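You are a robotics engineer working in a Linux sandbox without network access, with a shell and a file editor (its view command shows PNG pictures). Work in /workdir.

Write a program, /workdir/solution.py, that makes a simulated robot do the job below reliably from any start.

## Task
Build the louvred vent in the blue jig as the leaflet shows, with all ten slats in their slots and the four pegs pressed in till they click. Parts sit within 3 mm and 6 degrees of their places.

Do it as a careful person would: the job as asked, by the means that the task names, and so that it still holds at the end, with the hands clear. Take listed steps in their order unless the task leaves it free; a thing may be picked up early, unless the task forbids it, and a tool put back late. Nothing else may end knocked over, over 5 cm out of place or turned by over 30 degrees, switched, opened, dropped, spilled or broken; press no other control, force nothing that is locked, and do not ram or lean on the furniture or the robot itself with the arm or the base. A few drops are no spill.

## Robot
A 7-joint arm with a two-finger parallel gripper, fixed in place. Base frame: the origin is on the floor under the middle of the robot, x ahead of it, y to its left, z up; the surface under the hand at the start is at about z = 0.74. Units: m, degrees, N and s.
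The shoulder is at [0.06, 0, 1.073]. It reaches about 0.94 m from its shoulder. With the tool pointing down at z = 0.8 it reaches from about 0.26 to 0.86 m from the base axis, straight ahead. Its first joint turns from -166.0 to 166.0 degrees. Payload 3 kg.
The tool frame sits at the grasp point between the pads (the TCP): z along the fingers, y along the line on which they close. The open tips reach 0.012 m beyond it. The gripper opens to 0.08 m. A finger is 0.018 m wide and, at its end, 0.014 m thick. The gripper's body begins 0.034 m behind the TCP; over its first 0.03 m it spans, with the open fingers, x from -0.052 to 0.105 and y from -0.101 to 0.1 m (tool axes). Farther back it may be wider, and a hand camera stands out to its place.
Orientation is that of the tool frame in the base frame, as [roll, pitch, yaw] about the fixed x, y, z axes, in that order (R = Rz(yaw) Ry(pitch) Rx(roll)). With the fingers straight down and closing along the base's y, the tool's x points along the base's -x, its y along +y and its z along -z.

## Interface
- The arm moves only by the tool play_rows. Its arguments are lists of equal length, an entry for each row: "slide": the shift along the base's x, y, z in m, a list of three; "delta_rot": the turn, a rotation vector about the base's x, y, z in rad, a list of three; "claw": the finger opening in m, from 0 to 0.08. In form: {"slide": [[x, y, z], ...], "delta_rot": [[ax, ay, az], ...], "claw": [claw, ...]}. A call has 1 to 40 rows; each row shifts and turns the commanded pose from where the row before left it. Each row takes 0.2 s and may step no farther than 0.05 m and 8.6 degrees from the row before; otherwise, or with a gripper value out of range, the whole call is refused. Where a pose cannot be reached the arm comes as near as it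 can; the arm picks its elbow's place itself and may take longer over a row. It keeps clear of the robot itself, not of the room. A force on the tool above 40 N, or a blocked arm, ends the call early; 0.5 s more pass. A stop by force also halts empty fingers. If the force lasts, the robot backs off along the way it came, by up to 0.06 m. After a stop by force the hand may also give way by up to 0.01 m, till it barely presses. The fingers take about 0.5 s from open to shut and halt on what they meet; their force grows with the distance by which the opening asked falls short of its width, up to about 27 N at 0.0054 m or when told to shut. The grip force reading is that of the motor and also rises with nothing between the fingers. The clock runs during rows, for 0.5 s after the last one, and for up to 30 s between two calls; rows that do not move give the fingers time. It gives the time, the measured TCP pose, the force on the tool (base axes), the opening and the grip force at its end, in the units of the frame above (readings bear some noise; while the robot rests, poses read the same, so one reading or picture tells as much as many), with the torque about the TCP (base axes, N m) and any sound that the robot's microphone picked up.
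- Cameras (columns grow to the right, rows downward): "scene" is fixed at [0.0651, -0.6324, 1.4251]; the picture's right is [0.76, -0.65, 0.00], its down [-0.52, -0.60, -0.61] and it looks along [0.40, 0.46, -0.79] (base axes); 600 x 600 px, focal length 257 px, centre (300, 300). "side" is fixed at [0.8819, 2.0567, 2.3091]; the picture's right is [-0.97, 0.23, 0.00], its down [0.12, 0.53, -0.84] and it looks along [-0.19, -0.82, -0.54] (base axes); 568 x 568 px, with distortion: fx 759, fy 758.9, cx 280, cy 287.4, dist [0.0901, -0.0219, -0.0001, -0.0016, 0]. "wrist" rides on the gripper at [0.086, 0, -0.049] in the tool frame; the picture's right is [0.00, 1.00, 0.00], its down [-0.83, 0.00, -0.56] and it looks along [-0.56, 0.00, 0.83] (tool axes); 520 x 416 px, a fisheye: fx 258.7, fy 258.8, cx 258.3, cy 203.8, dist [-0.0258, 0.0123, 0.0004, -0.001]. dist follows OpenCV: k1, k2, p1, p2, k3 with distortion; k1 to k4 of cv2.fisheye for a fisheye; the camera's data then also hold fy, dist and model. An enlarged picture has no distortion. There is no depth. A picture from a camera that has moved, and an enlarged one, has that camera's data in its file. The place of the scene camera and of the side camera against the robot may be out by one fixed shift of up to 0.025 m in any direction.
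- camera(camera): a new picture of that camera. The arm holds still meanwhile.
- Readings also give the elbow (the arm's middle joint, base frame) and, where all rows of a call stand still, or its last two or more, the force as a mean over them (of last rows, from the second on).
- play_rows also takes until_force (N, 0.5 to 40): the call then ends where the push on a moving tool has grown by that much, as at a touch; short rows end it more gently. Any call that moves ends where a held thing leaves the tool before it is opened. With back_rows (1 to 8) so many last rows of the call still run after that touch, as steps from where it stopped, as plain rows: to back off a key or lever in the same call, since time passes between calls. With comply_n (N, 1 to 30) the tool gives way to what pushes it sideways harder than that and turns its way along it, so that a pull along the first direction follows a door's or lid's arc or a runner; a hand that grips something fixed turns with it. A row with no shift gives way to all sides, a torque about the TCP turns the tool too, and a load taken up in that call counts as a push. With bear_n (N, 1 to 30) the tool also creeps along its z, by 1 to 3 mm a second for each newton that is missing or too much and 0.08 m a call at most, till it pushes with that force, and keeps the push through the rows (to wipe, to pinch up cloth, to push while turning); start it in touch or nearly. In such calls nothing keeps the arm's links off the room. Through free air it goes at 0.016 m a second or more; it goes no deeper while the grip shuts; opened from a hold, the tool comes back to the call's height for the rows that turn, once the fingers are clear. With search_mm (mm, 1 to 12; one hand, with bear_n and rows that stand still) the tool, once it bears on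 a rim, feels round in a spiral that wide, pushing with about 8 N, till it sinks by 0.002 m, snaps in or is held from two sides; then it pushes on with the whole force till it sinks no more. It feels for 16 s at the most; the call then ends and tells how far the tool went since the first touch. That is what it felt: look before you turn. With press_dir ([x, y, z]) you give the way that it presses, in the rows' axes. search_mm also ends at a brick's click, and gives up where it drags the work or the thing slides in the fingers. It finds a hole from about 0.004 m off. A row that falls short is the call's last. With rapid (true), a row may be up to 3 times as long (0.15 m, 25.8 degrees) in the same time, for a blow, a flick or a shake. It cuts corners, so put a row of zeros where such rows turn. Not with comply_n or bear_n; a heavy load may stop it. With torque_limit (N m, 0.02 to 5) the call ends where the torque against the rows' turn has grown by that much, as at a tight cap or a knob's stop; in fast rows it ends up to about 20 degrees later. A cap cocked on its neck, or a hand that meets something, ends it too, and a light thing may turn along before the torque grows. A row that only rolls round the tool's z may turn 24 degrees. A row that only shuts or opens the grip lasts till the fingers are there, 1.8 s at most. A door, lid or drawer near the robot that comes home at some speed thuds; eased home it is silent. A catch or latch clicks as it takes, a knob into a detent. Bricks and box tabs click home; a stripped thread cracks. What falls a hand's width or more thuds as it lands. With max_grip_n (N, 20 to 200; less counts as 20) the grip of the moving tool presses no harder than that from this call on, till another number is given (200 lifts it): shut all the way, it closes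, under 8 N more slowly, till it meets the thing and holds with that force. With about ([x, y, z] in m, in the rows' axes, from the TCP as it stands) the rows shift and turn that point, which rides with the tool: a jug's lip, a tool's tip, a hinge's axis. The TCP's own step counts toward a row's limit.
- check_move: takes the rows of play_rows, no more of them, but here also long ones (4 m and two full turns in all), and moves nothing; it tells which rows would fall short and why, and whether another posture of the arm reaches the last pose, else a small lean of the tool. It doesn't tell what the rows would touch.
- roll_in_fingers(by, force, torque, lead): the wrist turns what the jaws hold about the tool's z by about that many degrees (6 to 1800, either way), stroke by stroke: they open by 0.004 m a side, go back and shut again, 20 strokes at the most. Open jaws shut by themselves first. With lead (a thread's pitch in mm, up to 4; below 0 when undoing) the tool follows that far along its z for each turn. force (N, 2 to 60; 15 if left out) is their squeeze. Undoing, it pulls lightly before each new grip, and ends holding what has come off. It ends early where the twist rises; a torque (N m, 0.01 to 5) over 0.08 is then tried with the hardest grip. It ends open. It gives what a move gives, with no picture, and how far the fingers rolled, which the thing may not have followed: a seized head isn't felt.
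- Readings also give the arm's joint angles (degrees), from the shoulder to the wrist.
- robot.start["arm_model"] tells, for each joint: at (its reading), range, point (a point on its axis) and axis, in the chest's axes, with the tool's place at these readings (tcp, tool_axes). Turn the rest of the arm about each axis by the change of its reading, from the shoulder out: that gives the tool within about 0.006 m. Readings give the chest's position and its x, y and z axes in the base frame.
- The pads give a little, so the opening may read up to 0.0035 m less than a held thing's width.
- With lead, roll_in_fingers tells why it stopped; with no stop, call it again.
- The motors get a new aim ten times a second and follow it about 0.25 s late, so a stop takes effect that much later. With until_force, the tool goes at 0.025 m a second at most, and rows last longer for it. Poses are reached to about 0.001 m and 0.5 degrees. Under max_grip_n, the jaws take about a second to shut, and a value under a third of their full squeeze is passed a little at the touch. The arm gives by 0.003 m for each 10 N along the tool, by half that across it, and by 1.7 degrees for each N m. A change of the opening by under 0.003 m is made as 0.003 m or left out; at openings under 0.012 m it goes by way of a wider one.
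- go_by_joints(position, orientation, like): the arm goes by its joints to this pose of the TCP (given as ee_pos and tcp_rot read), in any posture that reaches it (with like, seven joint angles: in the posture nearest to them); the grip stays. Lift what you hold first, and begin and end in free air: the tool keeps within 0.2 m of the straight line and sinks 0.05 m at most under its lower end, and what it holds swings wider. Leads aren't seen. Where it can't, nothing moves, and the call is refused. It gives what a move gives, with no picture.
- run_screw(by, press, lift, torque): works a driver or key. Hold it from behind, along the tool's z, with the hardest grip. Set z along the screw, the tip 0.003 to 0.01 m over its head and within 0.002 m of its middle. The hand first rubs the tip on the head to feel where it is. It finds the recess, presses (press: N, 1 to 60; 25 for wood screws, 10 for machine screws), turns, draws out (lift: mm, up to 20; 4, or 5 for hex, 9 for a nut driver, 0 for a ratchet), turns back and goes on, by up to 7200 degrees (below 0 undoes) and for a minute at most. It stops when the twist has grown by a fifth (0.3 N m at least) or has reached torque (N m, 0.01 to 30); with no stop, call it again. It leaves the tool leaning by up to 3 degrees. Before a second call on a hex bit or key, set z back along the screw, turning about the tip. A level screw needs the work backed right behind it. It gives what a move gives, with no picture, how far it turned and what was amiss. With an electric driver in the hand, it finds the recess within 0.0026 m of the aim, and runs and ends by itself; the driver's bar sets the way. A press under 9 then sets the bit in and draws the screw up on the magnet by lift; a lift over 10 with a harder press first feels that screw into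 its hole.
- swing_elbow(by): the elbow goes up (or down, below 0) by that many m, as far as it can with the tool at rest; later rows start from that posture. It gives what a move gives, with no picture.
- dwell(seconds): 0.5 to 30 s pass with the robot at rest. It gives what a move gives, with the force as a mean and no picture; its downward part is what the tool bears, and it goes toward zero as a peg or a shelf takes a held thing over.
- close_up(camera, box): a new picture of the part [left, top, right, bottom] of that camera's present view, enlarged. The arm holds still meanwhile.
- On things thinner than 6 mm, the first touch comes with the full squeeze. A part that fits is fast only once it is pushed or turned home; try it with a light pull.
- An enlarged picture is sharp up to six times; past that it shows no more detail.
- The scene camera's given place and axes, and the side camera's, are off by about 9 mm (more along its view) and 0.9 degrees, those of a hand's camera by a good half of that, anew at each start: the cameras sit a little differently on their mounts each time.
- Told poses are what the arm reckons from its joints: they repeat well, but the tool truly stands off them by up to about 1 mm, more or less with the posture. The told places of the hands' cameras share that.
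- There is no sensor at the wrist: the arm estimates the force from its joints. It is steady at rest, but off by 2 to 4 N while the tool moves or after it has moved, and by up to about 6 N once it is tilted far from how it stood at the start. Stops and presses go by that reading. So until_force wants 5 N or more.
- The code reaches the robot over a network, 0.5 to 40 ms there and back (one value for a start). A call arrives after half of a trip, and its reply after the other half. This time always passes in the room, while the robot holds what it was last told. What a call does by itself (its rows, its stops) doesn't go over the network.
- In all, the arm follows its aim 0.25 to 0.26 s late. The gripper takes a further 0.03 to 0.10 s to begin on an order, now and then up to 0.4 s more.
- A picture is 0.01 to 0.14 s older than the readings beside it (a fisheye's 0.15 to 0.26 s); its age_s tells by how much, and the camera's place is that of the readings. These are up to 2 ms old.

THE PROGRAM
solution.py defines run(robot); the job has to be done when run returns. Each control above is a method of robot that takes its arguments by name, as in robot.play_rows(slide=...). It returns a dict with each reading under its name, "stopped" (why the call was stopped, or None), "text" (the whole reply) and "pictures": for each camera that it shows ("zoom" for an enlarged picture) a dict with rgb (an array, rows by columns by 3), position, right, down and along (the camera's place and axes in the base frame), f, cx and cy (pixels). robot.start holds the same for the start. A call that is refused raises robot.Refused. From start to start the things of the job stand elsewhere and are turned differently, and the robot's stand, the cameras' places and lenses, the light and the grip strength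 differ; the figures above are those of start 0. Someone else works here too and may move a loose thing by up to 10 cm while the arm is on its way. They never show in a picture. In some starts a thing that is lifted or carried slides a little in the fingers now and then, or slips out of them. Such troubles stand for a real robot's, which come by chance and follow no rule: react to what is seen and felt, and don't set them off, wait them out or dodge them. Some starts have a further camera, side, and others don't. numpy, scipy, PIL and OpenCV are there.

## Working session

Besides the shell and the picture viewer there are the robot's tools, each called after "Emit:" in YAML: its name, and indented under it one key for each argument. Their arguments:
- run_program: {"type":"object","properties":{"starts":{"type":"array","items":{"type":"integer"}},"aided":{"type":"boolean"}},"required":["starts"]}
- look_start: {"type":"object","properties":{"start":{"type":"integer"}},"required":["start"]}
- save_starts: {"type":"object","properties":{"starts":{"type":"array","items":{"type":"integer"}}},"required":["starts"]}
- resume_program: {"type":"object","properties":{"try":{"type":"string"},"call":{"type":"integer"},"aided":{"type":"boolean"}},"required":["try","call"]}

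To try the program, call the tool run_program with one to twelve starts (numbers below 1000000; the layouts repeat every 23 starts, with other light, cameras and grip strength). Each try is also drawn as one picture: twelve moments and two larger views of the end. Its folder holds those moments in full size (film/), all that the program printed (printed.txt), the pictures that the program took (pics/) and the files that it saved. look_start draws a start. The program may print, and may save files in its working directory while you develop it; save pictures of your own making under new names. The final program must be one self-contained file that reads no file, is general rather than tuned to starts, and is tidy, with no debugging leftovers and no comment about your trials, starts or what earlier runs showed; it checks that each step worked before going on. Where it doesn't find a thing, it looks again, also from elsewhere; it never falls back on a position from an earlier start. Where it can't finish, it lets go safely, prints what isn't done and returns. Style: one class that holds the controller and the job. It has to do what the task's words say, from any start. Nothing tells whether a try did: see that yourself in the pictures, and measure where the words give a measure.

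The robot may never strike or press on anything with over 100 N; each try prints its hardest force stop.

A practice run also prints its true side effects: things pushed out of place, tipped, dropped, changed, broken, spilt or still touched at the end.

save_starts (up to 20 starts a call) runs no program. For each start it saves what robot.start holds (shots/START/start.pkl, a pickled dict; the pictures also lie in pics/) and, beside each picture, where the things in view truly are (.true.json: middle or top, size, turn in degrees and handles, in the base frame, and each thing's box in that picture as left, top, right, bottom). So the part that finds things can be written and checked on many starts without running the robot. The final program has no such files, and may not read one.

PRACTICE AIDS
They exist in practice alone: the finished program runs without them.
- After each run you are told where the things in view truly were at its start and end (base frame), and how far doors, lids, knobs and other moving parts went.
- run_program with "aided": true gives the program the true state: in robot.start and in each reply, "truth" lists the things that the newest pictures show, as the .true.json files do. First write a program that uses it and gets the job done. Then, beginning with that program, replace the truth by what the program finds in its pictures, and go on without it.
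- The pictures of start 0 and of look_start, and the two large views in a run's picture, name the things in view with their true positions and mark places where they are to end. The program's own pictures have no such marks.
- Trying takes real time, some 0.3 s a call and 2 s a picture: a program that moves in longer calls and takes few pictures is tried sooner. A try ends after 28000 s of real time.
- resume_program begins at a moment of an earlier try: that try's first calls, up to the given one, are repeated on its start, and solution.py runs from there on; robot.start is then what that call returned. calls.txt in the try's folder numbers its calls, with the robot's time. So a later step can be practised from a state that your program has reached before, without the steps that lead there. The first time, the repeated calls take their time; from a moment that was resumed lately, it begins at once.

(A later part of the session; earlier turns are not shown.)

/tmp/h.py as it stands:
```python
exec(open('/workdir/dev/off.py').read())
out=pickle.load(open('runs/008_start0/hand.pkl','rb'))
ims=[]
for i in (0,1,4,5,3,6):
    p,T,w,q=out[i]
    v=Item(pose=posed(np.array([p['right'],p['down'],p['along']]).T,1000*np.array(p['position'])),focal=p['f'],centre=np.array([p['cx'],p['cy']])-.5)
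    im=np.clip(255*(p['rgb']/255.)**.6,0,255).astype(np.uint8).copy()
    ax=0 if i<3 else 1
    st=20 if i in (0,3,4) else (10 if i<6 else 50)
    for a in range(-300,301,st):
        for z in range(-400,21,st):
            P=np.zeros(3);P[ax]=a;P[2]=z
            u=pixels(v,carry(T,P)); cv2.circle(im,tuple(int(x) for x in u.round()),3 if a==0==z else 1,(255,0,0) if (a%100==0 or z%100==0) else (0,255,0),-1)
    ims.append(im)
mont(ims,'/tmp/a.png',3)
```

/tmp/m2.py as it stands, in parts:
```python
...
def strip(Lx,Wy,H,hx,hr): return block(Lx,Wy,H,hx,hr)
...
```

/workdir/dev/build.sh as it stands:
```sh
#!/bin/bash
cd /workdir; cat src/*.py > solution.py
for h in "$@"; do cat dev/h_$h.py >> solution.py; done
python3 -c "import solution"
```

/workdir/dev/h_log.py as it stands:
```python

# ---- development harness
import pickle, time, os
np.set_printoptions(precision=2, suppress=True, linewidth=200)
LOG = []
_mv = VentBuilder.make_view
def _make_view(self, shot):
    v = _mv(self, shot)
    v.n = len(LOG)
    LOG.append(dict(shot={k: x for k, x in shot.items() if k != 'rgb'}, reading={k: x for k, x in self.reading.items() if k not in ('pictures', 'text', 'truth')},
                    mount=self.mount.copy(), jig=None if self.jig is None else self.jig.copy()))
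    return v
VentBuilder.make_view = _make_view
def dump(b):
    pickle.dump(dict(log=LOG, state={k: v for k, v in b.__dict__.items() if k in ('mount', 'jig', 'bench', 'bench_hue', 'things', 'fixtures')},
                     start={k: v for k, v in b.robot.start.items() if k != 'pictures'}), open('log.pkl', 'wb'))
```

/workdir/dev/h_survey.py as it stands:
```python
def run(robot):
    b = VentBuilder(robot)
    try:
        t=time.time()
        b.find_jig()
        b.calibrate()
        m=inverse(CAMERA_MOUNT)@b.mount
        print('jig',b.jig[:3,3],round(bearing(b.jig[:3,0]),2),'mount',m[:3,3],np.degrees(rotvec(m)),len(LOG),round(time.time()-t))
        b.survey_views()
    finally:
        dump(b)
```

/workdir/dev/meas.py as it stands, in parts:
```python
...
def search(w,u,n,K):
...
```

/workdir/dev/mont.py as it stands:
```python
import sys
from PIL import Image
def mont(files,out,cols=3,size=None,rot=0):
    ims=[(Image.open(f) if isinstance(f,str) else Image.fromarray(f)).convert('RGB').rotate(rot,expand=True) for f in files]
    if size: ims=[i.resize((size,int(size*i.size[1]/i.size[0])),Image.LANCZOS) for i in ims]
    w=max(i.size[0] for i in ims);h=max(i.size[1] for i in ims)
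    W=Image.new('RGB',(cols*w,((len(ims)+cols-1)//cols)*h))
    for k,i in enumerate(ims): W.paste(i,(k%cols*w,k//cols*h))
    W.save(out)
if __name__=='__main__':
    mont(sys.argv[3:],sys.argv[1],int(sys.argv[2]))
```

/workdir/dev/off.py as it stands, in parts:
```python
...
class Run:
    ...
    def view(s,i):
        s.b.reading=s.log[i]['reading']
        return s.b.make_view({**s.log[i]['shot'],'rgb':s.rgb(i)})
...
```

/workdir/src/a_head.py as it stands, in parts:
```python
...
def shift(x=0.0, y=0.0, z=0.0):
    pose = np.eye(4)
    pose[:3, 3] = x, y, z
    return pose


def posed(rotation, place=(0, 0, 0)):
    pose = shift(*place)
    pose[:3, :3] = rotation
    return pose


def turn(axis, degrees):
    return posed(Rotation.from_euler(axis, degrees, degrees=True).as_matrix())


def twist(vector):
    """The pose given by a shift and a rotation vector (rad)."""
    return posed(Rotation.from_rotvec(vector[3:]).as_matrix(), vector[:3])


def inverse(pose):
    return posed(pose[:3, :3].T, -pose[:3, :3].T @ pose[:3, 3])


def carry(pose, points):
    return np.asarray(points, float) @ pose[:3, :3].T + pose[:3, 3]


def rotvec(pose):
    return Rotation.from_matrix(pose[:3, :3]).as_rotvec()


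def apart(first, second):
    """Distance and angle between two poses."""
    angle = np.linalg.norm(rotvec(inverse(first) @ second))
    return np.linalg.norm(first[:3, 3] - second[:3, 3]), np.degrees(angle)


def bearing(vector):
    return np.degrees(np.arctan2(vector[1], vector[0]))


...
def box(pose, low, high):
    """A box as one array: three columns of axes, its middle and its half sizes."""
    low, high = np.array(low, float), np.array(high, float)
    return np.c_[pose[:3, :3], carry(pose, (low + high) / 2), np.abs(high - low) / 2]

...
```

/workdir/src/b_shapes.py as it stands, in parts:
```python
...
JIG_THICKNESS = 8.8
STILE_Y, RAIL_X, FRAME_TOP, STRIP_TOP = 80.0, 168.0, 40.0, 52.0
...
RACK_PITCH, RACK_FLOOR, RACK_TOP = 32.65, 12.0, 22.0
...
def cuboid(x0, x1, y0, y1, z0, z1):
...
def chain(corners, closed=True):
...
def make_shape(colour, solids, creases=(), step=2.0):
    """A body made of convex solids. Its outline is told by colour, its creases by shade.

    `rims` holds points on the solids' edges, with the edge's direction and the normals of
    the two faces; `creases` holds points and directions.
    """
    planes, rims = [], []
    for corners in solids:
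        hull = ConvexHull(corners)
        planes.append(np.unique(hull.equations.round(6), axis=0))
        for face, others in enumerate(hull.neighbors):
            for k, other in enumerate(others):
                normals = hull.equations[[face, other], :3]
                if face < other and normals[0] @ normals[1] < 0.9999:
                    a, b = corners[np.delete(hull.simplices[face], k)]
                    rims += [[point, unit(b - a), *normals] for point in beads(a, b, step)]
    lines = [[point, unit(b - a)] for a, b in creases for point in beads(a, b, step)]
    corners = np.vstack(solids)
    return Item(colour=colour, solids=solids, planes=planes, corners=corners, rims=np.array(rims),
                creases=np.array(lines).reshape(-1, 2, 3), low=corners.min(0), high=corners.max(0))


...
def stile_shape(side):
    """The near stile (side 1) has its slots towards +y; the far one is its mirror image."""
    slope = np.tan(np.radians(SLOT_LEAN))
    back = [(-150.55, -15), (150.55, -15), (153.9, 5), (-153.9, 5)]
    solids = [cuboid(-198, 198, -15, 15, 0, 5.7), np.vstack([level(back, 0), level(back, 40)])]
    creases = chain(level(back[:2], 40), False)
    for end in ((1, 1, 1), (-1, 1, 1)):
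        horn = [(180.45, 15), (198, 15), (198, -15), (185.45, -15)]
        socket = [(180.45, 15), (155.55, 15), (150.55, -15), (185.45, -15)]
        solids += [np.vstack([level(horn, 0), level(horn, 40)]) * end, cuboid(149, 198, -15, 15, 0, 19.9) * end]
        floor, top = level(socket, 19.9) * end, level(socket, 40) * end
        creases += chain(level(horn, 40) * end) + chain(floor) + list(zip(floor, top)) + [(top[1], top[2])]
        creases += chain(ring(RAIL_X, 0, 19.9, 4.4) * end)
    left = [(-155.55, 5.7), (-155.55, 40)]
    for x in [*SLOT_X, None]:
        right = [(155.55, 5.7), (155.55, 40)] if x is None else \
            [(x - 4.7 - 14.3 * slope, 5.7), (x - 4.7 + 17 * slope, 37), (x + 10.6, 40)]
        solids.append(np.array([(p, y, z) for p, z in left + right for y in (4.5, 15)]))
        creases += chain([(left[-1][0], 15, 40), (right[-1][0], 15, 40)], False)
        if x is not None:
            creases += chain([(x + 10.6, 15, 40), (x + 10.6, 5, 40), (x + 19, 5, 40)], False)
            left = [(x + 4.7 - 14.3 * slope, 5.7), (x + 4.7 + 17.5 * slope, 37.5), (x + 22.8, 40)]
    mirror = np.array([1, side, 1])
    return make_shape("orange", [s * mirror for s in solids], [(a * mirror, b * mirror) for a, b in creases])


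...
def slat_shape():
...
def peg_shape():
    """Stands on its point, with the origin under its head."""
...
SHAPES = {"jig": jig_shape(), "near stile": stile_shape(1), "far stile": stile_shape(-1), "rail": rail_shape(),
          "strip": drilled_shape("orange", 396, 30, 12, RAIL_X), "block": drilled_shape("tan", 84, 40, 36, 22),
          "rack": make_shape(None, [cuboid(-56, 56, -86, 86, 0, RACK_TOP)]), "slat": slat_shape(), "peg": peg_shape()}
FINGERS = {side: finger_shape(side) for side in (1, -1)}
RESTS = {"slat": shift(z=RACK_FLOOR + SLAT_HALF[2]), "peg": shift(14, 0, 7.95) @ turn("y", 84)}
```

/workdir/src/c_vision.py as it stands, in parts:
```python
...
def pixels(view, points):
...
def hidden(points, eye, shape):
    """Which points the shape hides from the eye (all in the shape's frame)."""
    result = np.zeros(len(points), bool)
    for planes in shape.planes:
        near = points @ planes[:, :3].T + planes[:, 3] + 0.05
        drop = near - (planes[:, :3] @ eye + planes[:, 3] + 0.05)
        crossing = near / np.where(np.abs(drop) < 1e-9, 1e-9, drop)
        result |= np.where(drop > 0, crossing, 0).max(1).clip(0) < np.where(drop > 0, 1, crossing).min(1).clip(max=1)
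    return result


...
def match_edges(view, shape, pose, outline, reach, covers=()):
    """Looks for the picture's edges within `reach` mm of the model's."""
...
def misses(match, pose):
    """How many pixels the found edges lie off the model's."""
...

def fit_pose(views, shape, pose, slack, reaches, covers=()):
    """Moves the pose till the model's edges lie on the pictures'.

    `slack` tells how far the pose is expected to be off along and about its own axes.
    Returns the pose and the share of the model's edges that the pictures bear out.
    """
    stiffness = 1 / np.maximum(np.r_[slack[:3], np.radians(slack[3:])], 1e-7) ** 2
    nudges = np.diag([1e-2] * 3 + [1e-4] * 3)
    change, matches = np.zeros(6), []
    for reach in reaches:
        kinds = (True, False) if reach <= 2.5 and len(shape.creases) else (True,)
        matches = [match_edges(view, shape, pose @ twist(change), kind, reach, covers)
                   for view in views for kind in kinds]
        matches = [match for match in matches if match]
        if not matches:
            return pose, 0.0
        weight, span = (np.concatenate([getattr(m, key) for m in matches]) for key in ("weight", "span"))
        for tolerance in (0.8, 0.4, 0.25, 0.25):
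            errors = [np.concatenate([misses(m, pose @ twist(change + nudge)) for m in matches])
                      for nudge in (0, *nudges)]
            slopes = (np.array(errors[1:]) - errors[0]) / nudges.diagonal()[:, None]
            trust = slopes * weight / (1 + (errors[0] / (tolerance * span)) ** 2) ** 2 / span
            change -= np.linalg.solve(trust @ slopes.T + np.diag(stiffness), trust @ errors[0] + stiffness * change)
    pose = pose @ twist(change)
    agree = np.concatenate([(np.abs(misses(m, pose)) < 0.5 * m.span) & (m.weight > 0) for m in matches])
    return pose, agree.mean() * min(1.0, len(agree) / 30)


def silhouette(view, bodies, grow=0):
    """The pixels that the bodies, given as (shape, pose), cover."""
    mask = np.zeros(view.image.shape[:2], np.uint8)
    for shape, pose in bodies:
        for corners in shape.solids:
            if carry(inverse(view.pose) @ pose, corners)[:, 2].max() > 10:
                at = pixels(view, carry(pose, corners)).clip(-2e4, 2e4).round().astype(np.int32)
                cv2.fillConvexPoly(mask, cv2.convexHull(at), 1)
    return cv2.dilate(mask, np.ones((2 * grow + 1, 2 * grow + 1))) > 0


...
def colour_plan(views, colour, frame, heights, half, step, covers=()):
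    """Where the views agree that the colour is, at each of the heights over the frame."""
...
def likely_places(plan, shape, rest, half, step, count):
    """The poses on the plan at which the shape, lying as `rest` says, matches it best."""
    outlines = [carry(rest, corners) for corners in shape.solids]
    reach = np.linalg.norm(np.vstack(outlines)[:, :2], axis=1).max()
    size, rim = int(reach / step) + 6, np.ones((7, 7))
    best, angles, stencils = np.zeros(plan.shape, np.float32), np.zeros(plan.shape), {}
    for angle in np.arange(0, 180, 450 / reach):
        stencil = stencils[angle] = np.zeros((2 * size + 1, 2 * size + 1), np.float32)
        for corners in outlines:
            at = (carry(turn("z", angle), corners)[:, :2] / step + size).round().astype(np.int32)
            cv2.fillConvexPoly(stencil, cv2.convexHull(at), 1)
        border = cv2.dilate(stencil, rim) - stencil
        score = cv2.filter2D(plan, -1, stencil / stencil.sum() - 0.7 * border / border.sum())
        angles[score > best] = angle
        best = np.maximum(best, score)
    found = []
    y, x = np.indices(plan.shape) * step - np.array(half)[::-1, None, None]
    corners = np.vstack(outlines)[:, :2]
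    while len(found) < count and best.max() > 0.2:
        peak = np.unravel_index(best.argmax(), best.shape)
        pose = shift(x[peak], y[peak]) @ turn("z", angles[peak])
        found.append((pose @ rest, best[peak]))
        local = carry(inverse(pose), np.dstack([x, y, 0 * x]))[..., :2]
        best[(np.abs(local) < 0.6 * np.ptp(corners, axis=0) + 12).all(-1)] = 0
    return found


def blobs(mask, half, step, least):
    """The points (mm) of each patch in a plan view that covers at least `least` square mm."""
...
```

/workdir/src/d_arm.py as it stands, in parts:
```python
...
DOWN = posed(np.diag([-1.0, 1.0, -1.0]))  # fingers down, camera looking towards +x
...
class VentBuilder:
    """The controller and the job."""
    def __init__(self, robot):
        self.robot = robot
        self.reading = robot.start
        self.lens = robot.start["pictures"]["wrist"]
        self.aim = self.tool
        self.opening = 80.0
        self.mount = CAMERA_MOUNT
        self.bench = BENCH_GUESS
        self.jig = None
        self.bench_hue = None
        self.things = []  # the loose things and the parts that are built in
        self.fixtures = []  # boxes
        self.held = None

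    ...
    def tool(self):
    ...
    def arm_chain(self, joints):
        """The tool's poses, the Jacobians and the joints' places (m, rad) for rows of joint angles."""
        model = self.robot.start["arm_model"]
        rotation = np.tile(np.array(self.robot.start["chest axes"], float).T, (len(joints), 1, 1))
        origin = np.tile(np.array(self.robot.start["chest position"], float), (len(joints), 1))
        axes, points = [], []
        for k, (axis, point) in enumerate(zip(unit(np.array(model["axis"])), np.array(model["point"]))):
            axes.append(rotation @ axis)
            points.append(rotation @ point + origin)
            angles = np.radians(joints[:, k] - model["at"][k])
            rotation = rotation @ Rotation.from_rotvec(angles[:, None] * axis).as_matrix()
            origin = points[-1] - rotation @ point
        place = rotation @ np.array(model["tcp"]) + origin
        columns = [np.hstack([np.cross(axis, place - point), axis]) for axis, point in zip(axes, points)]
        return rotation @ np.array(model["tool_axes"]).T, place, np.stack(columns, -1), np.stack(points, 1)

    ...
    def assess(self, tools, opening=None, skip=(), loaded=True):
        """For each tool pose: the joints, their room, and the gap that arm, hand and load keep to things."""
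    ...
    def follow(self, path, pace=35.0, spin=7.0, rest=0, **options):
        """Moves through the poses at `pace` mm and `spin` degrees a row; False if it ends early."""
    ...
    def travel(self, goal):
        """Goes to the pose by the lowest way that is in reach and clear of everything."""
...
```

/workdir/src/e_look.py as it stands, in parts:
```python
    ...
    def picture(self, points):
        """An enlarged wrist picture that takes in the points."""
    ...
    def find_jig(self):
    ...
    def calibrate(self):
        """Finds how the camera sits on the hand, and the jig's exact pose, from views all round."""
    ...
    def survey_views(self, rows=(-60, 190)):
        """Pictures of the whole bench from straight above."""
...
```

View /tmp/a.png

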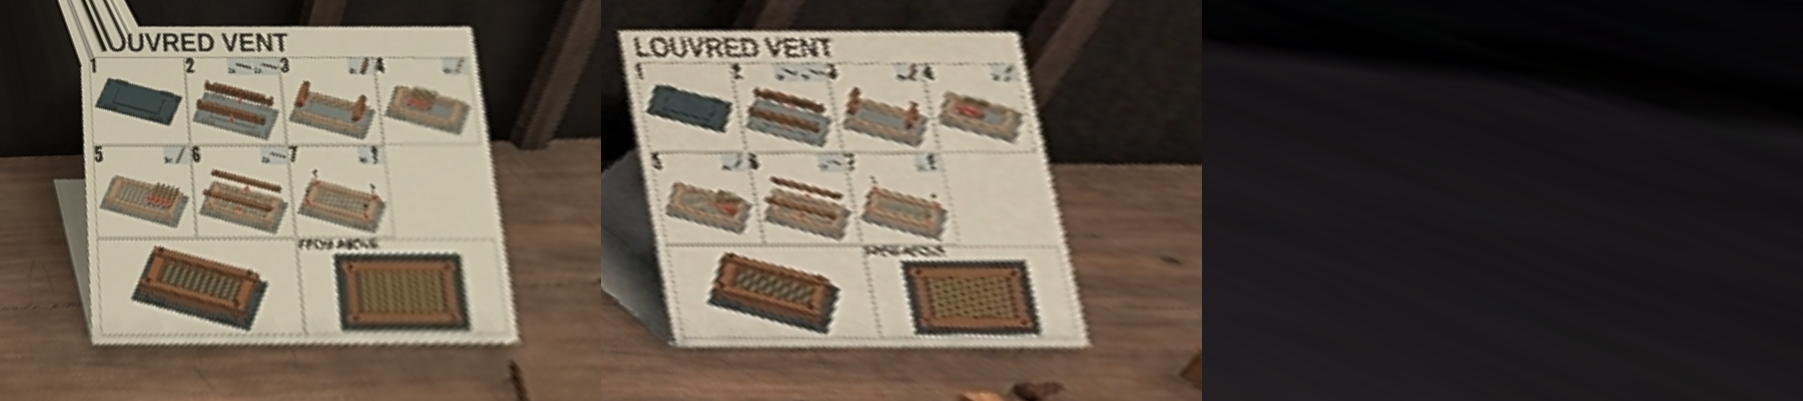

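```bash
cd /workdir; python3 - <<'E'
b=open('src/b_shapes.py').read()
b=b.replace('''"slat": slat_shape(), "peg": peg_shape()}''','''"slat": slat_shape(), "peg": peg_shape(),
          "leaflet": make_shape("white", [cuboid(-225, 225, -4, 150, 0, 345)])}''')
b=b.replace('''RESTS = {''','''STOCK = {"near stile": 1, "far stile": 1, "strip": 2, "rail": 2, "slat": 10, "block": 2, "peg": 4}
RESTS = {''')
open('src/b_shapes.py','w').write(b)
c=open('src/c_vision.py').read()
c=c.replace('''def silhouette(''','''def crease_score(views, shape, pose, covers=()):
    """How strongly the pictures show the shape's creases where the pose puts them."""
    matches = [match for view in views if (match := match_edges(view, shape, pose, False, 1.5, covers))]
    scores = [match.weight * np.exp(-(2 * misses(match, pose) / match.span) ** 2) for match in matches]
    return np.concatenate(scores).mean() if scores else 0.0


def nearest_views(views, shape, pose, count=3):
    """The views that show most of the shape, and from nearest by."""
    def worth(view):
        at = pixels(view, carry(pose, shape.corners))
        inside = ((at > 0) & (at < view.image.shape[1::-1])).all(1).mean()
        return inside - np.linalg.norm(view.pose[:3, 3] - pose[:3, 3]) / 500

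    return sorted(views, key=worth)[-count:]


def bodies(things):
    return [(SHAPES[thing.kind], thing.pose) for thing in things]


def silhouette(''',1).replace('''def silhouette(view, bodies, grow=0):
    """The pixels that the bodies, given as (shape, pose), cover."""''','''def silhouette(view, covers, grow=0):
    """The pixels that bodies, given as (shape, pose), cover."""''').replace("for shape, pose in bodies:","for shape, pose in covers:")
c=c.replace('''    result = np.zeros(len(points), bool)
    for planes in shape.planes:
        near = points @ planes[:, :3].T + planes[:, 3] + 0.05
        drop = near - (planes[:, :3] @ eye + planes[:, 3] + 0.05)
        crossing = near / np.where(np.abs(drop) < 1e-9, 1e-9, drop)
        result |= np.where(drop > 0, crossing, 0).max(1).clip(0) < np.where(drop > 0, 1, crossing).min(1).clip(max=1)
    return result
''','''    def behind(planes, which):
        near = planes[:, :3] @ points[which].T + planes[:, 3:] + 0.05
        drop = near - (planes[:, :3] @ eye[:, None] + planes[:, 3:] + 0.05) + 1e-9
        crossing = near / drop
        return np.where(drop > 0, crossing, 0).max(0).clip(0) < np.where(drop > 0, 1, crossing).min(0).clip(max=1)

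    doubtful, result = behind(shape.casing, ...), np.zeros(len(points), bool)
    for planes in shape.planes:
        if doubtful.any():
            result[doubtful] = behind(planes, doubtful)
            doubtful &= ~result
    return result
''')
open('src/c_vision.py','w').write(c)
b=open('src/b_shapes.py').read()
b=b.replace('''    return Item(colour=colour, solids=solids, planes=planes, corners=corners, rims=np.array(rims),
                creases=np.array(lines).reshape(-1, 2, 3), low=corners.min(0), high=corners.max(0))''','''    low, high = corners.min(0), corners.max(0)
    casing = np.c_[np.vstack([np.eye(3), -np.eye(3)]), np.r_[-high, low]]
    return Item(colour=colour, solids=solids, planes=planes, casing=casing, corners=corners, low=low, high=high,
                rims=np.array(rims), creases=np.array(lines).reshape(-1, 2, 3))''')
open('src/b_shapes.py','w').write(b)
open('src/e_look.py','a').write('''
    def find_leaflet(self, views):
        """The leaflet stands behind the jig and leans back from its foot."""
        frame, half = self.jig @ shift(0, 260, -JIG_THICKNESS), np.array([640, 130])
        patches = blobs(colour_plan(views, "white", frame, (0,), half, 2.0) > 0.5, half, 2.0, 5000)
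        if patches:
            corners = cv2.approxPolyDP(cv2.convexHull(max(patches, key=len)), 5, True)[:, 0]
            sides = np.roll(corners, -1, 0) - corners
            foot = sides[:, 0].argmax()
            pose = shift(*corners[foot] + sides[foot] / 2) @ turn("z", bearing(sides[foot])) @ turn("x", -25)
            self.things = [thing for thing in self.things if thing.kind != "leaflet"]
            self.things.append(Item(kind="leaflet", pose=frame @ pose, built=False))

    def candidates(self, views, kind, count, frame, half, covers):
        """Things of the kind that rest on the frame's plane, the best seen first."""
        shape, rest = SHAPES[kind], RESTS.get(kind, np.eye(4))
        top = carry(rest, shape.corners)[:, 2].max()
        heights = {"slat": (30, 46), "peg": (6,), "rail": (22, 38)}.get(kind, (2, top - 2))
        step = 4.0 if shape.high[0] > 90 else 2.0
        plan = colour_plan(views, shape.colour, frame, heights, half, step, covers)
        found = []
        for place, likeness in likely_places(plan, shape, rest, half, step, count):
            near = nearest_views(views, shape, frame @ place @ rest)
            fits = [fit_resting(near, shape, frame @ place @ turn("z", angle) @ rest, 8, covers)
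                    for angle in ((0, 180) if kind in ("near stile", "far stile", "peg") else (0,))]
            scores = [crease_score(near, shape, pose, covers) if "stile" in kind else share for pose, share in fits]
            pose, share = fits[np.argmax(scores)]
            found.append(Item(kind=kind, pose=pose, built=False, share=share, score=max(scores), likeness=likeness))
        return sorted(found, key=lambda thing: -thing.score)
''')
c=open('src/c_vision.py').read()
c=c.replace("found.append((pose @ rest, best[peak]))","found.append((pose, best[peak]))")
c=c.replace('''def fit_pose(views, shape, pose, slack, reaches, covers=()):''','''def fit_pose(views, shape, pose, slack, reaches, covers=(), pivot=None):''')
c=c.replace('''along and about its own axes.
''','''along and about the axes of `pivot`, else its own.
''')
c=c.replace('''    change, matches = np.zeros(6), []
''','''    pivot = pose if pivot is None else pivot
    offset, change, matches = inverse(pivot) @ pose, np.zeros(6), []
''')
c=c.replace("pose @ twist(change), kind","pivot @ twist(change) @ offset, kind").replace("misses(m, pose @ twist(change + nudge))","misses(m, pivot @ twist(change + nudge) @ offset)").replace("    pose = pose @ twist(change)\n","    pose = pivot @ twist(change) @ offset\n")
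c=c.replace('''def crease_score(''','''def fit_resting(views, shape, pose, reach, covers=()):
    """Like fit_pose, for a thing that can only have slid and turned on a level surface."""
    reaches = [r for r in (16, 8, 4, 2, 1) if r <= reach]
    return fit_pose(views, shape, pose, (reach, reach, 0, 0, 0, reach), reaches, covers, shift(*pose[:3, 3]))


def crease_score(''',1)
open('src/c_vision.py','w').write(c)
E
cat > /tmp/p.py <<'E'
exec(open('/workdir/dev/off.py').read())
for s in (1,3,5,7,11,12):
    r=Run(f'009_start{s}'); b=r.b
    views=[r.view(i) for i in range(len(r.log)-10,len(r.log))]
    truth=sum([json.load(open(f))['things'] for f in glob.glob(f'shots/{s}/pics/*true.json')],[])
    b.find_leaflet(views); print('start',s)
    for kind,n in STOCK.items():
        t=time.time()
        c=b.candidates(views,kind,n+(3 if 'stile' in kind else 2),b.jig@shift(0,70,-8.8),(640,300),bodies(b.things))
        b.things+=c[:n]
        tr=np.array([x['centre'][:2] for x in truth if all(w in x['name'] for w in kind.split())]).reshape(-1,2)*1000
        print(' ',kind,round(time.time()-t,1),' | '.join(f"{x.likeness:.2f} {x.share:.2f}"+(f" {x.score:.2f}" if 'stile' in kind else '')+(f" d{np.linalg.norm(tr-x.pose[:2,3],axis=1).min():.1f}" if len(tr) else '') for x in c[-5:]))
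E
python3 /tmp/p.py
```

```text
start 1
  near stile 0.9 0.82 0.78 0.67 d0.6 | 0.83 0.88 0.62 d562.6 | 0.44 0.34 0.23 d233.8 | 0.65 0.51 0.17 d324.5
  far stile 0.9 0.83 0.91 0.68 d1.2 | 0.41 0.34 0.19 d833.2 | 0.65 0.51 0.17 d461.4 | 0.44 0.36 0.14 d178.4
  strip 0.5 0.89 0.92 d0.8 | 0.81 0.77 d1.0 | 0.37 0.28 d281.7 | 0.39 0.26 d643.9
  rail 0.4 0.87 0.94 d1.0 | 0.87 0.91 d0.5 | 0.22 0.31 d123.1 | 0.23 0.24 d124.2
  slat 0.9 0.79 0.53 d0.9 | 0.82 0.52 d1.6 | 0.78 0.47 d0.5 | 0.27 0.27 d96.6 | 0.27 0.19 d97.7
  block 0.6 0.73 0.91 | 0.71 0.81
  peg 0.7 0.48 0.79 | 0.55 0.65 | 0.57 0.64 | 0.26 0.21 | 0.30 0.19
start 3
  near stile 0.9 0.79 0.85 0.70 d1.1 | 0.82 0.84 0.62 d534.9 | 0.64 0.53 0.22 d299.2 | 0.46 0.43 0.17 d289.7
  far stile 0.9 0.82 0.86 0.67 d1.5 | 0.64 0.54 0.23 d473.8 | 0.46 0.42 0.17 d245.0 | 0.41 0.28 0.16 d692.2
  strip 0.5 0.84 0.92 d0.9 | 0.84 0.79 d0.3 | 0.42 0.22 d564.1 | 0.39 0.20 d431.8
  rail 0.4 0.90 0.90 d0.6 | 0.90 0.82 d1.1 | 0.23 0.30 d122.6 | 0.24 0.24 d128.2
  slat 0.9 0.82 0.59 d2.5 | 0.81 0.56 d1.9 | 0.75 0.48 d1.2 | 0.28 0.22 d90.9 | 0.27 0.20 d99.4
  block 0.5 0.80 0.87 | 0.75 0.81
  peg 0.6 0.57 0.70 | 0.51 0.67 | 0.61 0.65 | 0.30 0.44 | 0.32 0.23
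start 5
  near stile 0.8 0.81 0.83 0.71 d0.2 | 0.83 0.73 0.63 d561.9 | 0.50 0.35 0.23 d601.0 | 0.69 0.47 0.16 d305.0
  far stile 0.9 0.84 0.79 0.70 d0.1 | 0.49 0.58 0.26 d356.9 | 0.50 0.35 0.23 d253.1 | 0.69 0.48 0.16 d344.7
  strip 0.5 0.88 0.98 d0.4 | 0.87 0.75 d0.4 | 0.37 0.20 d432.3 | 0.39 0.19 d528.7
  rail 0.4 0.88 0.89 d0.5 | 0.86 0.83 d0.6 | 0.23 0.20 d125.7 | 0.23 0.18 d124.3
  slat 0.9 0.81 0.63 d1.3 | 0.84 0.56 d1.5 | 0.82 0.53 d1.3 | 0.26 0.21 d94.0 | 0.26 0.19 d93.9
  block 0.5 0.85 0.93 | 0.72 0.82
  peg 0.7 0.73 0.76 | 0.38 0.58 | 0.54 0.53 | 0.33 0.32 | 0.32 0.25
start 7
  near stile 0.9 0.81 0.77 0.72 d0.5 | 0.81 0.69 0.62 d543.9 | 0.70 0.52 0.22 d346.6 | 0.57 0.41 0.14 d312.4
  far stile 0.9 0.82 0.72 0.67 d0.6 | 0.51 0.38 0.27 d244.6 | 0.69 0.51 0.22 d307.5 | 0.57 0.43 0.13 d350.2
  strip 0.5 0.91 0.85 d0.8 | 0.85 0.78 d0.8 | 0.48 0.28 d329.9 | 0.40 0.20 d496.0
  rail 0.4 0.87 0.86 d0.5 | 0.84 0.65 d0.6 | 0.24 0.24 d122.2 | 0.25 0.16 d125.0
  slat 0.9 0.83 0.65 d1.5 | 0.81 0.63 d1.6 | 0.76 0.60 d1.0 | 0.26 0.29 d97.1 | 0.27 0.22 d99.8
  block 0.5 0.84 0.89 | 0.77 0.72
  peg 0.7 0.66 0.77 | 0.60 0.76 | 0.67 0.63 | 0.40 0.30 | 0.30 0.25
start 11
  near stile 0.9 0.81 0.90 0.73 d0.4 | 0.84 0.76 0.68 d536.9 | 0.68 0.46 0.17 d292.3 | 0.46 0.44 0.16 d307.5
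  far stile 0.9 0.83 0.80 0.73 d0.5 | 0.44 0.28 0.22 d137.7 | 0.68 0.47 0.17 d335.5 | 0.46 0.41 0.14 d359.1
  strip 0.5 0.94 0.92 d0.6 | 0.86 0.75 d0.1 | 0.41 0.24 d558.1 | 0.41 0.24 d529.9
  rail 0.4 0.92 0.90 d1.0 | 0.88 0.89 d1.3 | 0.23 0.26 d123.6 | 0.23 0.23 d131.7
  slat 0.9 0.62 0.60 d0.3 | 0.79 0.59 d0.8 | 0.60 0.58 d1.4 | 0.27 0.25 d93.9 | 0.26 0.22 d91.8
  block 0.5 0.84 0.93 | 0.81 0.87
  peg 0.7 0.69 0.91 | 0.52 0.80 | 0.48 0.62 | 0.31 0.33 | 0.31 0.26
start 12
  near stile 0.9 0.81 0.74 0.70 d1.0 | 0.82 0.71 0.68 d532.2 | 0.51 0.34 0.21 d250.0 | 0.65 0.50 0.16 d347.5
  far stile 0.9 0.83 0.78 0.73 d0.9 | 0.50 0.44 0.23 d272.6 | 0.44 0.22 0.17 d90.8 | 0.65 0.51 0.16 d310.3
  strip 0.5 0.89 0.87 d0.3 | 0.86 0.76 d0.7 | 0.37 0.21 d597.1 | 0.39 0.20 d317.3
  rail 0.4 0.85 0.86 d1.1 | 0.86 0.85 d0.9 | 0.22 0.23 d122.7 | 0.23 0.16 d132.1
  slat 0.9 0.83 0.66 d1.2 | 0.81 0.58 d0.8 | 0.70 0.50 d1.5 | 0.26 0.28 d98.8 | 0.26 0.21 d90.5
  block 0.5 0.80 0.91 | 0.84 0.90
  peg 0.7 0.53 0.74 | 0.51 0.68 | 0.39 0.54 | 0.30 0.26 | 0.29 0.25
```

```bash
cd /workdir; python3 - <<'E'
import re
def sub(f,a,b,n=1):
    s=open(f).read(); assert a in s,(f,a); open(f,'w').write(s.replace(a,b) if n==0 else s.replace(a,b,n))
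open('dev/ed.py','w').write('''def sub(f,a,b,n=1):
    import glob
    f=glob.glob('/workdir/src/'+f+'_*.py')[0] if len(f)==1 else f
    s=open(f).read(); assert a in s,(f,a); open(f,'w').write(s.replace(a,b) if n==0 else s.replace(a,b,n))
def redef(f,name,text):
    "replace a function or method"
    import glob,re
    f=glob.glob('/workdir/src/'+f+'_*.py')[0]; s=open(f).read()
    m=re.search(r'^( *)def '+name+r'\\(',s,re.M); assert m,name
    e=re.compile(r'\\n+(?=^ {0,%d}\\S)|\\n*\\Z'%len(m.group(1)),re.M).search(s,m.end())
    open(f,'w').write(s[:m.start()]+text.strip('\\n')+s[e.start():] if text.strip() else s[:m.start()]+s[e.end():])
''')
exec(open('dev/ed.py').read())
sub('b','''            left = [(x + 4.7 - 14.3 * slope, 5.7), (x + 4.7 + 17.5 * slope, 37.5), (x + 22.8, 40)]
''','''            left = [(x + 4.7 - 14.3 * slope, 5.7), (x + 4.7 + 17.5 * slope, 37.5), (x + 22.8, 40)]
            for wall in (left, right):
                creases += chain([(p, 15, z) for p, z in wall[:2]], False)
''')
redef('c','crease_score','''
def slot_score(views, shape, pose, covers=()):
    """How strongly the pictures show a stile's slots where the pose puts them."""
    matches = [match for view in views if (match := match_edges(view, shape, pose, False, 1.5, covers))]
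    scores = [(match.weight * np.exp(-(2 * misses(match, pose) / match.span) ** 2))
              [(np.abs(match.points[:, 0]) < 150) & ((np.abs(match.points[:, 1]) < 14.9) | (match.points[:, 2] < 39))]
              for match in matches]
    return np.concatenate([*scores, [0.0]]).mean()
''')
sub('c','np.arange(0, 180, 450 / reach)','np.arange(0, 180 if reach > 40 else 360, 450 / max(reach, 45))')
sub('d','model = self.robot.start["arm_model"]','model = self.start["arm_model"]')
sub('d','self.robot.start[','self.start[',0)
sub('d','self.reading = robot.start','self.start = self.reading = robot.start')
redef('e','candidates','''
    def candidates(self, views, kind, count, frame, half, covers):
        """Up to `count` things of the kind that rest on the frame's plane."""
        shape, rest = SHAPES[kind], RESTS.get(kind, np.eye(4))
        heights = {"slat": (30, 46), "peg": (6,), "rail": (22, 38)}.get(kind, (2, shape.high[2] - 2))
        step = 4.0 if shape.high[0] > 90 else 2.0
        plan = colour_plan(views, shape.colour, frame, heights, half, step, covers)
        found = []
        for place, likeness in likely_places(plan, shape, rest, half, step, count + 3):
            near = nearest_views(views, shape, frame @ place @ rest)
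            for angle in (0, 180) if "stile" in kind else (0,):
                pose, share = fit_resting(near, shape, frame @ place @ turn("z", angle) @ rest, 8, covers)
                if min(likeness, share) > 0.35 and likeness * share > 0.2:
                    score = likeness * (slot_score(near, shape, pose, covers) if "stile" in kind else share)
                    found.append(Item(kind=kind, pose=pose, built=False, score=score))
        return sorted(found, key=lambda thing: -thing.score)[:count]

    def take_stock(self, views):
        """Finds all the loose things anew."""
        self.things = [thing for thing in self.things if thing.built or thing is self.held or thing.kind not in STOCK]
        frame = self.jig @ shift(0, 70, -JIG_THICKNESS)
        for kind, count in STOCK.items():
            count -= sum(thing.kind == kind for thing in self.things)
            if count:
                self.things += self.candidates(views, kind, count, frame, (640, 300), bodies(self.things))
            if kind == "slat":
                self.add_racks()

    def add_racks(self):
        """A rack stands under every row of five slats."""
        slats = self.loose("slat")
        for slat in slats:
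            row = [other for other in slats if apart(slat.pose, other.pose)[0] < 2.3 * RACK_PITCH]
            if len(row) == 5:
                self.things = [thing for thing in self.things
                               if thing.kind != "rack" or apart(thing.pose, slat.pose)[0] > 150]
                self.things.append(Item(kind="rack", pose=slat.pose @ inverse(RESTS["slat"]), built=False))

    def loose(self, kind):
        return [thing for thing in self.things if thing.kind == kind and not thing.built]
''')
open('src/f_job.py','w').write('''
    def see(self, thing, margin=12):
        """A picture of the thing, and the other things that may hide it."""
        shape = SHAPES[thing.kind]
        low, high = shape.low - margin, shape.high + margin
        ends = cuboid(*np.c_[low, high].ravel())
        view = self.picture(carry(thing.pose, np.vstack([ends * (share, 1, 1) for share in (1, 0.5, 0)])))
        return view, bodies(other for other in self.things if other is not thing and other.kind != "rack")

    # ------------------------------------------------------------ handling

    def settle(self, goal):
        """Works off most of what the arm falls short of the pose."""
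        for _ in range(3):
            miss = goal[:3, 3] - self.tool[:3, 3]
            if np.abs(miss).max() < 0.3:
                break
            self.follow([shift(*0.6 * miss) @ self.aim], rest=1)

    def glide(self, goal, **options):
        """A straight move that keeps the correction made so far."""
        way = goal[:3, 3] - self.tool[:3, 3]
        return self.follow([posed(goal[:3, :3], self.aim[:3, 3] + way)], **options)

    def set_jaws(self, opening):
        self.opening = opening
        self.follow([], rest=4)

    def best_grasp(self, thing, grasps, targets, openings):
        """Of grasps (cost, tool in the thing's frame), the one that is best where it lies and where it goes."""
        choices = [(cost, grasp, target) for cost, grasp in grasps for target in targets]
        tools = [lift @ pose @ grasp for _, grasp, target in choices for pose in (thing.pose, target)
                 for lift in (np.eye(4), shift(z=60))]
        plans = []
        for rank, opening in enumerate(openings):
            _, room, gap = (values.reshape(len(choices), -1).min(1) for values in self.assess(tools, opening, [thing]))
            plans += [Item(grasp=grasp, target=target, opening=opening, room=room[k], gap=gap[k],
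                           cost=cost + 2 * rank - min(room[k], 15) / 2 - 3 * min(gap[k], 5))
                      for k, (cost, grasp, target) in enumerate(choices) if room[k] >= 0 and gap[k] > 1]
        return min(plans, key=lambda plan: plan.cost, default=None)

    def pick(self, thing, plan, thickness):
        """Takes the thing after a last look from close by; False if it isn't there or isn't caught."""
        self.opening = plan.opening
        if not self.travel(shift(z=60) @ thing.pose @ plan.grasp):
            return False
        view, covers = self.see(thing)
        pose, share = fit_resting([view], SHAPES[thing.kind], thing.pose, 4, covers)
        note("pick", thing.kind, "share", share, pp(inverse(thing.pose) @ pose), plan.opening, plan.room, plan.gap, pp(plan.grasp @ DOWN))
        if share < 0.4:
            return False
        thing.pose = pose
        goal = pose @ plan.grasp
        above = shift(z=carry(pose, SHAPES[thing.kind].corners)[:, 2].max() + 20 - goal[2, 3]) @ goal
        self.glide(above, pace=15)
        self.settle(above)
        if self.glide(goal, pace=4, until_force=9):
            self.settle(goal)
            self.set_jaws(0.0)
            note("  grip", self.width, pp(inverse(goal) @ self.tool), self.reading["force"])
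            if -3.6 < self.width - thickness < 1.5:
                thing.grip, self.held = inverse(plan.grasp), thing
                return True
            self.set_jaws(plan.opening)
        self.follow([shift(z=60) @ goal], pace=10)
        return False

    def check_grip(self):
        """Looks how the held thing sits in the fingers now; False if it has left them."""
        thing = self.held
        thing.pose = self.tool @ thing.grip
        if self.width < 1.5:
            return False
        view, _ = self.see(thing, 6)
        pose, share = fit_pose([view], SHAPES[thing.kind], view.tool @ thing.grip, (3, 0.3, 3, 0.2, 3, 0.2),
                               (4, 2, 1, 0.6), pivot=view.tool)
        note("  in hand", view.n, share, pp(inverse(view.tool) @ pose @ inverse(thing.grip)), self.width)
        return True

    def let_go(self, opening):
        self.held.pose = self.tool @ self.held.grip
        self.set_jaws(opening)
        self.held = None

    def lay(self, kind, place):
        shape = SHAPES[kind]
        thing = self.loose(kind)[0]
        depth = -3 if kind == "strip" else 10
        grasps = [(abs(x) / 3 + abs(pitch) / 5, shift(x, 0, shape.high[2] - depth) @ turn("z", flip) @ DOWN @ turn("y", pitch))
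                  for x in (0, 20, -20, 40, -40) for flip in (0, 180) for pitch in (0, 12, 24, -8)]
        targets = [place] if "stile" in kind else [place, place @ turn("z", 180)]
        thickness = 2 * shape.high[1]
        plan = self.best_grasp(thing, grasps, targets, thickness + np.array([16, 8]))
        if not plan or not self.pick(thing, plan, thickness):
            raise RuntimeError("pick")
        self.follow([shift(z=60) @ self.aim], pace=12, rest=1)
        self.check_grip()
        goal = plan.target @ plan.grasp
        above = shift(z={"rail": 46, "strip": 8}.get(kind, 22)) @ goal
        self.travel(shift(z=30) @ above)
        self.glide(above, pace=10, rest=1)
        self.check_grip()
        self.settle(above)
        note("  above", pp(inverse(above) @ self.tool), self.reading["force"], self.joints)
        done = self.glide(shift(z=-1.5) @ goal, pace=2, until_force=10)
        note("  down", done, pp(inverse(goal) @ self.tool), self.reading["force"], self.reading["torque"], self.reading["stopped"])
        self.let_go(plan.opening)
        self.follow([shift(z=90) @ self.aim], pace=15, rest=2)
        view, covers = self.see(thing)
        thing.pose, share = fit_pose([view], shape, plan.target, (3, 3, 1, 1, 1, 2), (4, 2, 1, 0.6), covers)
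        note("  placed", view.n, share, pp(inverse(place) @ thing.pose))
        thing.built = True

    def prepare(self):
        self.find_jig()
        views = self.survey_views()
        self.find_leaflet(views)
        self.calibrate()
        for view in views:
            view.pose = view.tool @ self.mount
        self.fixtures = [box(self.jig, corners.min(0), corners.max(0)) for corners in SHAPES["jig"].solids]
        self.find_leaflet(views)
        self.take_stock(views)
''')
open('dev/h_log.py','w').write('''

# ---- development harness
import pickle, time, os
np.set_printoptions(precision=2, suppress=True, linewidth=200)
LOG = []
def pp(T): return np.r_[T[:3,3],np.degrees(rotvec(T))]
NOTES=open('notes.txt','w')
def note(*a):
    print(f'[{CALLS[0]}]',*[round(float(x),2) if isinstance(x,(float,np.floating)) else ('('+' '.join(f'{v:.2f}'.rstrip('0').rstrip('.') for v in np.ravel(x))+')' if isinstance(x,np.ndarray) else x) for x in a],file=NOTES,flush=True)
CALLS=[0]
class Counted:
    def __init__(s,r): s._r=r; s.start=r.start; s.Refused=r.Refused
    def __getattr__(s,n):
        f=getattr(s._r,n)
        def g(**k):
            CALLS[0]+=1
            r=f(**k)
            extra=[l for l in r['text'].split('\\n') if l.split(':')[0] not in ('t','ee_pos','tcp_rot','force','torque','gripper_width','grip_force','joint angles','elbow','chest position','chest axes','mean force')]
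            if extra and n not in ('close_up','camera'): note('      >',' / '.join(extra)[:230])
            return r
        return g
_mv = VentBuilder.make_view
def _make_view(self, shot):
    v = _mv(self, shot)
    v.n = len(LOG)
    LOG.append(pickle.loads(pickle.dumps(dict(shot={k: x for k, x in shot.items() if k != 'rgb'}, reading={k: x for k, x in self.reading.items() if k not in ('pictures', 'text', 'truth')},
                    things=self.things, held=self.held, call=CALLS[0]))))
    return v
VentBuilder.make_view = _make_view
def state(b):
    d={k: v for k, v in b.__dict__.items() if k not in ('robot','reading','start')}
    d['start']={k: v for k, v in b.start.items() if k != 'pictures'}
    return d
def dump(b):
    pickle.dump(dict(log=LOG, state=state(b), start=state(b)['start']), open('log.pkl', 'wb'))
def checkpoint(b,tag):
    b.follow([],rest=1)
    note('CHECKPOINT',tag,CALLS[0],'t',b.reading['t'])
    pickle.dump(state(b),open(f'ck_{CALLS[0]}.pkl','wb'))
def begin(robot,resume=None):
    robot=Counted(robot)
    if not resume: return VentBuilder(robot)
    d=pickle.load(open('/workdir/runs/%s/ck_%d.pkl'%resume,'rb'))
    b=VentBuilder(Item(start={**d['start'],'pictures':{'wrist':d['lens']}})); b.__dict__.update(d); b.robot=robot; b.reading=robot.start; CALLS[0]=resume[1]
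    return b
''')
open('dev/h_t.py','w').write('''
def run(robot):
    b = begin(robot)
    try:
        b.prepare(); note([(t.kind,round(float(getattr(t,'score',0)),2)) for t in b.things]); checkpoint(b,'prepared')
        b.lay("near stile", b.jig@shift(0,-STILE_Y-.3))
        b.lay("far stile", b.jig@shift(0,STILE_Y+.3)); checkpoint(b,'stiles')
        for x in (-1,1): b.lay("rail", b.jig@shift(x*RAIL_X)@turn('z',90))
        checkpoint(b,'rails')
    finally:
        dump(b)
''')
E
cat >> dev/off.py <<'E'
def note(*a): print(*a)
E
cat > /tmp/p.py <<'E'
exec(open('/workdir/dev/off.py').read())
for s in (1,3,5,7,11,12):
    r=Run(f'009_start{s}'); b=r.b
    views=[r.view(i) for i in range(len(r.log)-10,len(r.log))]
    b.find_leaflet(views)
    print(s,[[round(float(x.score),2) for x in b.candidates(views,k,4,b.jig@shift(0,70,-8.8),(640,300),bodies(b.things))] for k in ('near stile','far stile')],end=' ')
    b.take_stock(views); b.things=[t for t in b.things if t.kind!='peg']
    print(len(b.things),[round(float(x.score),2) for x in b.candidates(views,'peg',6,b.jig@shift(0,70,-8.8),(640,300),bodies(b.things))])
E
python3 /tmp/p.py; dev/build.sh log t; rm -f notes.txt
```

```text
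1 [[0.26, 0.19, 0.16, 0.12], [0.3, 0.19, 0.15, 0.09]] 21 [0.51, 0.46, 0.46, 0.41]
3 [[0.46, 0.35, 0.17, 0.16], [0.37, 0.31, 0.31, 0.17]] 21 [0.56, 0.45, 0.42, 0.41]
5 [[0.26, 0.22, 0.2, 0.16], [0.38, 0.22, 0.18, 0.15]] 21 [0.55, 0.53, 0.3, 0.28]
7 [[0.29, 0.22, 0.18, 0.14], [0.35, 0.21, 0.19, 0.19]] 21 [0.58, 0.58, 0.45, 0.42]
11 [[0.43, 0.21, 0.2, 0.13], [0.35, 0.31, 0.22, 0.21]] 21 [0.73, 0.67, 0.56, 0.33]
12 [[0.29, 0.27, 0.15, 0.15], [0.52, 0.18, 0.15, 0.14]] 21 [0.54, 0.51, 0.46, 0.25]
```

Emit:
run_program:
  starts: [0]
  aided: true

```text
start 0: the program ran to its end; ended at 221 s after 138 calls; force stops 0; side effects: none; picture: runs/010_start0/film.png
truly, at the start (base frame, m): near louvre stile middle [0.467, 0.048, 0.76], turned 177.0 degrees; dovetailed rail middle [0.508, 0.239, 0.76], turned 1.0 degrees; cover strip middle [0.297, -0.226, 0.746], turned -92.0 degrees; louvre slat middle [0.293, 0.237, 0.77], turned 148.0 degrees; louvre slat middle [0.323, 0.223, 0.77], turned 148.0 degrees; louvre slat middle [0.353, 0.209, 0.77], turned 148.0 degrees; louvre slat middle [0.383, 0.195, 0.77], turned 148.0 degrees; louvre slat middle [0.413, 0.181, 0.77], turned 148.0 degrees; far louvre stile middle [0.55, -0.461, 0.76], turned -2.0 degrees; dovetailed rail middle [0.486, -0.599, 0.76], turned -5.0 degrees; cover strip middle [0.614, -0.212, 0.746], turned 87.0 degrees; louvre slat middle [0.287, -0.632, 0.77], turned 0.0 degrees; louvre slat middle [0.32, -0.631, 0.77], turned 0.0 degrees; louvre slat middle [0.352, -0.629, 0.77], turned 0.0 degrees; louvre slat middle [0.385, -0.628, 0.77], turned 0.0 degrees; louvre slat middle [0.418, -0.626, 0.77], turned 0.0 degrees
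truly, at the end (base frame, m): near louvre stile middle [0.365, -0.21, 0.769], turned -90.0 degrees; dovetailed rail middle [0.445, -0.042, 0.769], turned 90.0 degrees; cover strip middle [0.297, -0.226, 0.746], turned -92.0 degrees; louvre slat middle [0.293, 0.237, 0.77], turned 148.0 degrees; louvre slat middle [0.323, 0.223, 0.77], turned 148.0 degrees; louvre slat middle [0.353, 0.209, 0.77], turned 148.0 degrees; louvre slat middle [0.383, 0.195, 0.77], turned 148.0 degrees; louvre slat middle [0.413, 0.181, 0.77], turned 148.0 degrees; far louvre stile middle [0.525, -0.21, 0.769], turned -90.0 degrees; dovetailed rail middle [0.446, -0.378, 0.769], turned -90.0 degrees; cover strip middle [0.614, -0.212, 0.746], turned 87.0 degrees; louvre slat middle [0.287, -0.632, 0.77], turned 0.0 degrees; louvre slat middle [0.32, -0.631, 0.77], turned 0.0 degrees; louvre slat middle [0.352, -0.629, 0.77], turned 0.0 degrees; louvre slat middle [0.385, -0.628, 0.77], turned 0.0 degrees; louvre slat middle [0.418, -0.626, 0.77], turned 0.0 degrees
```

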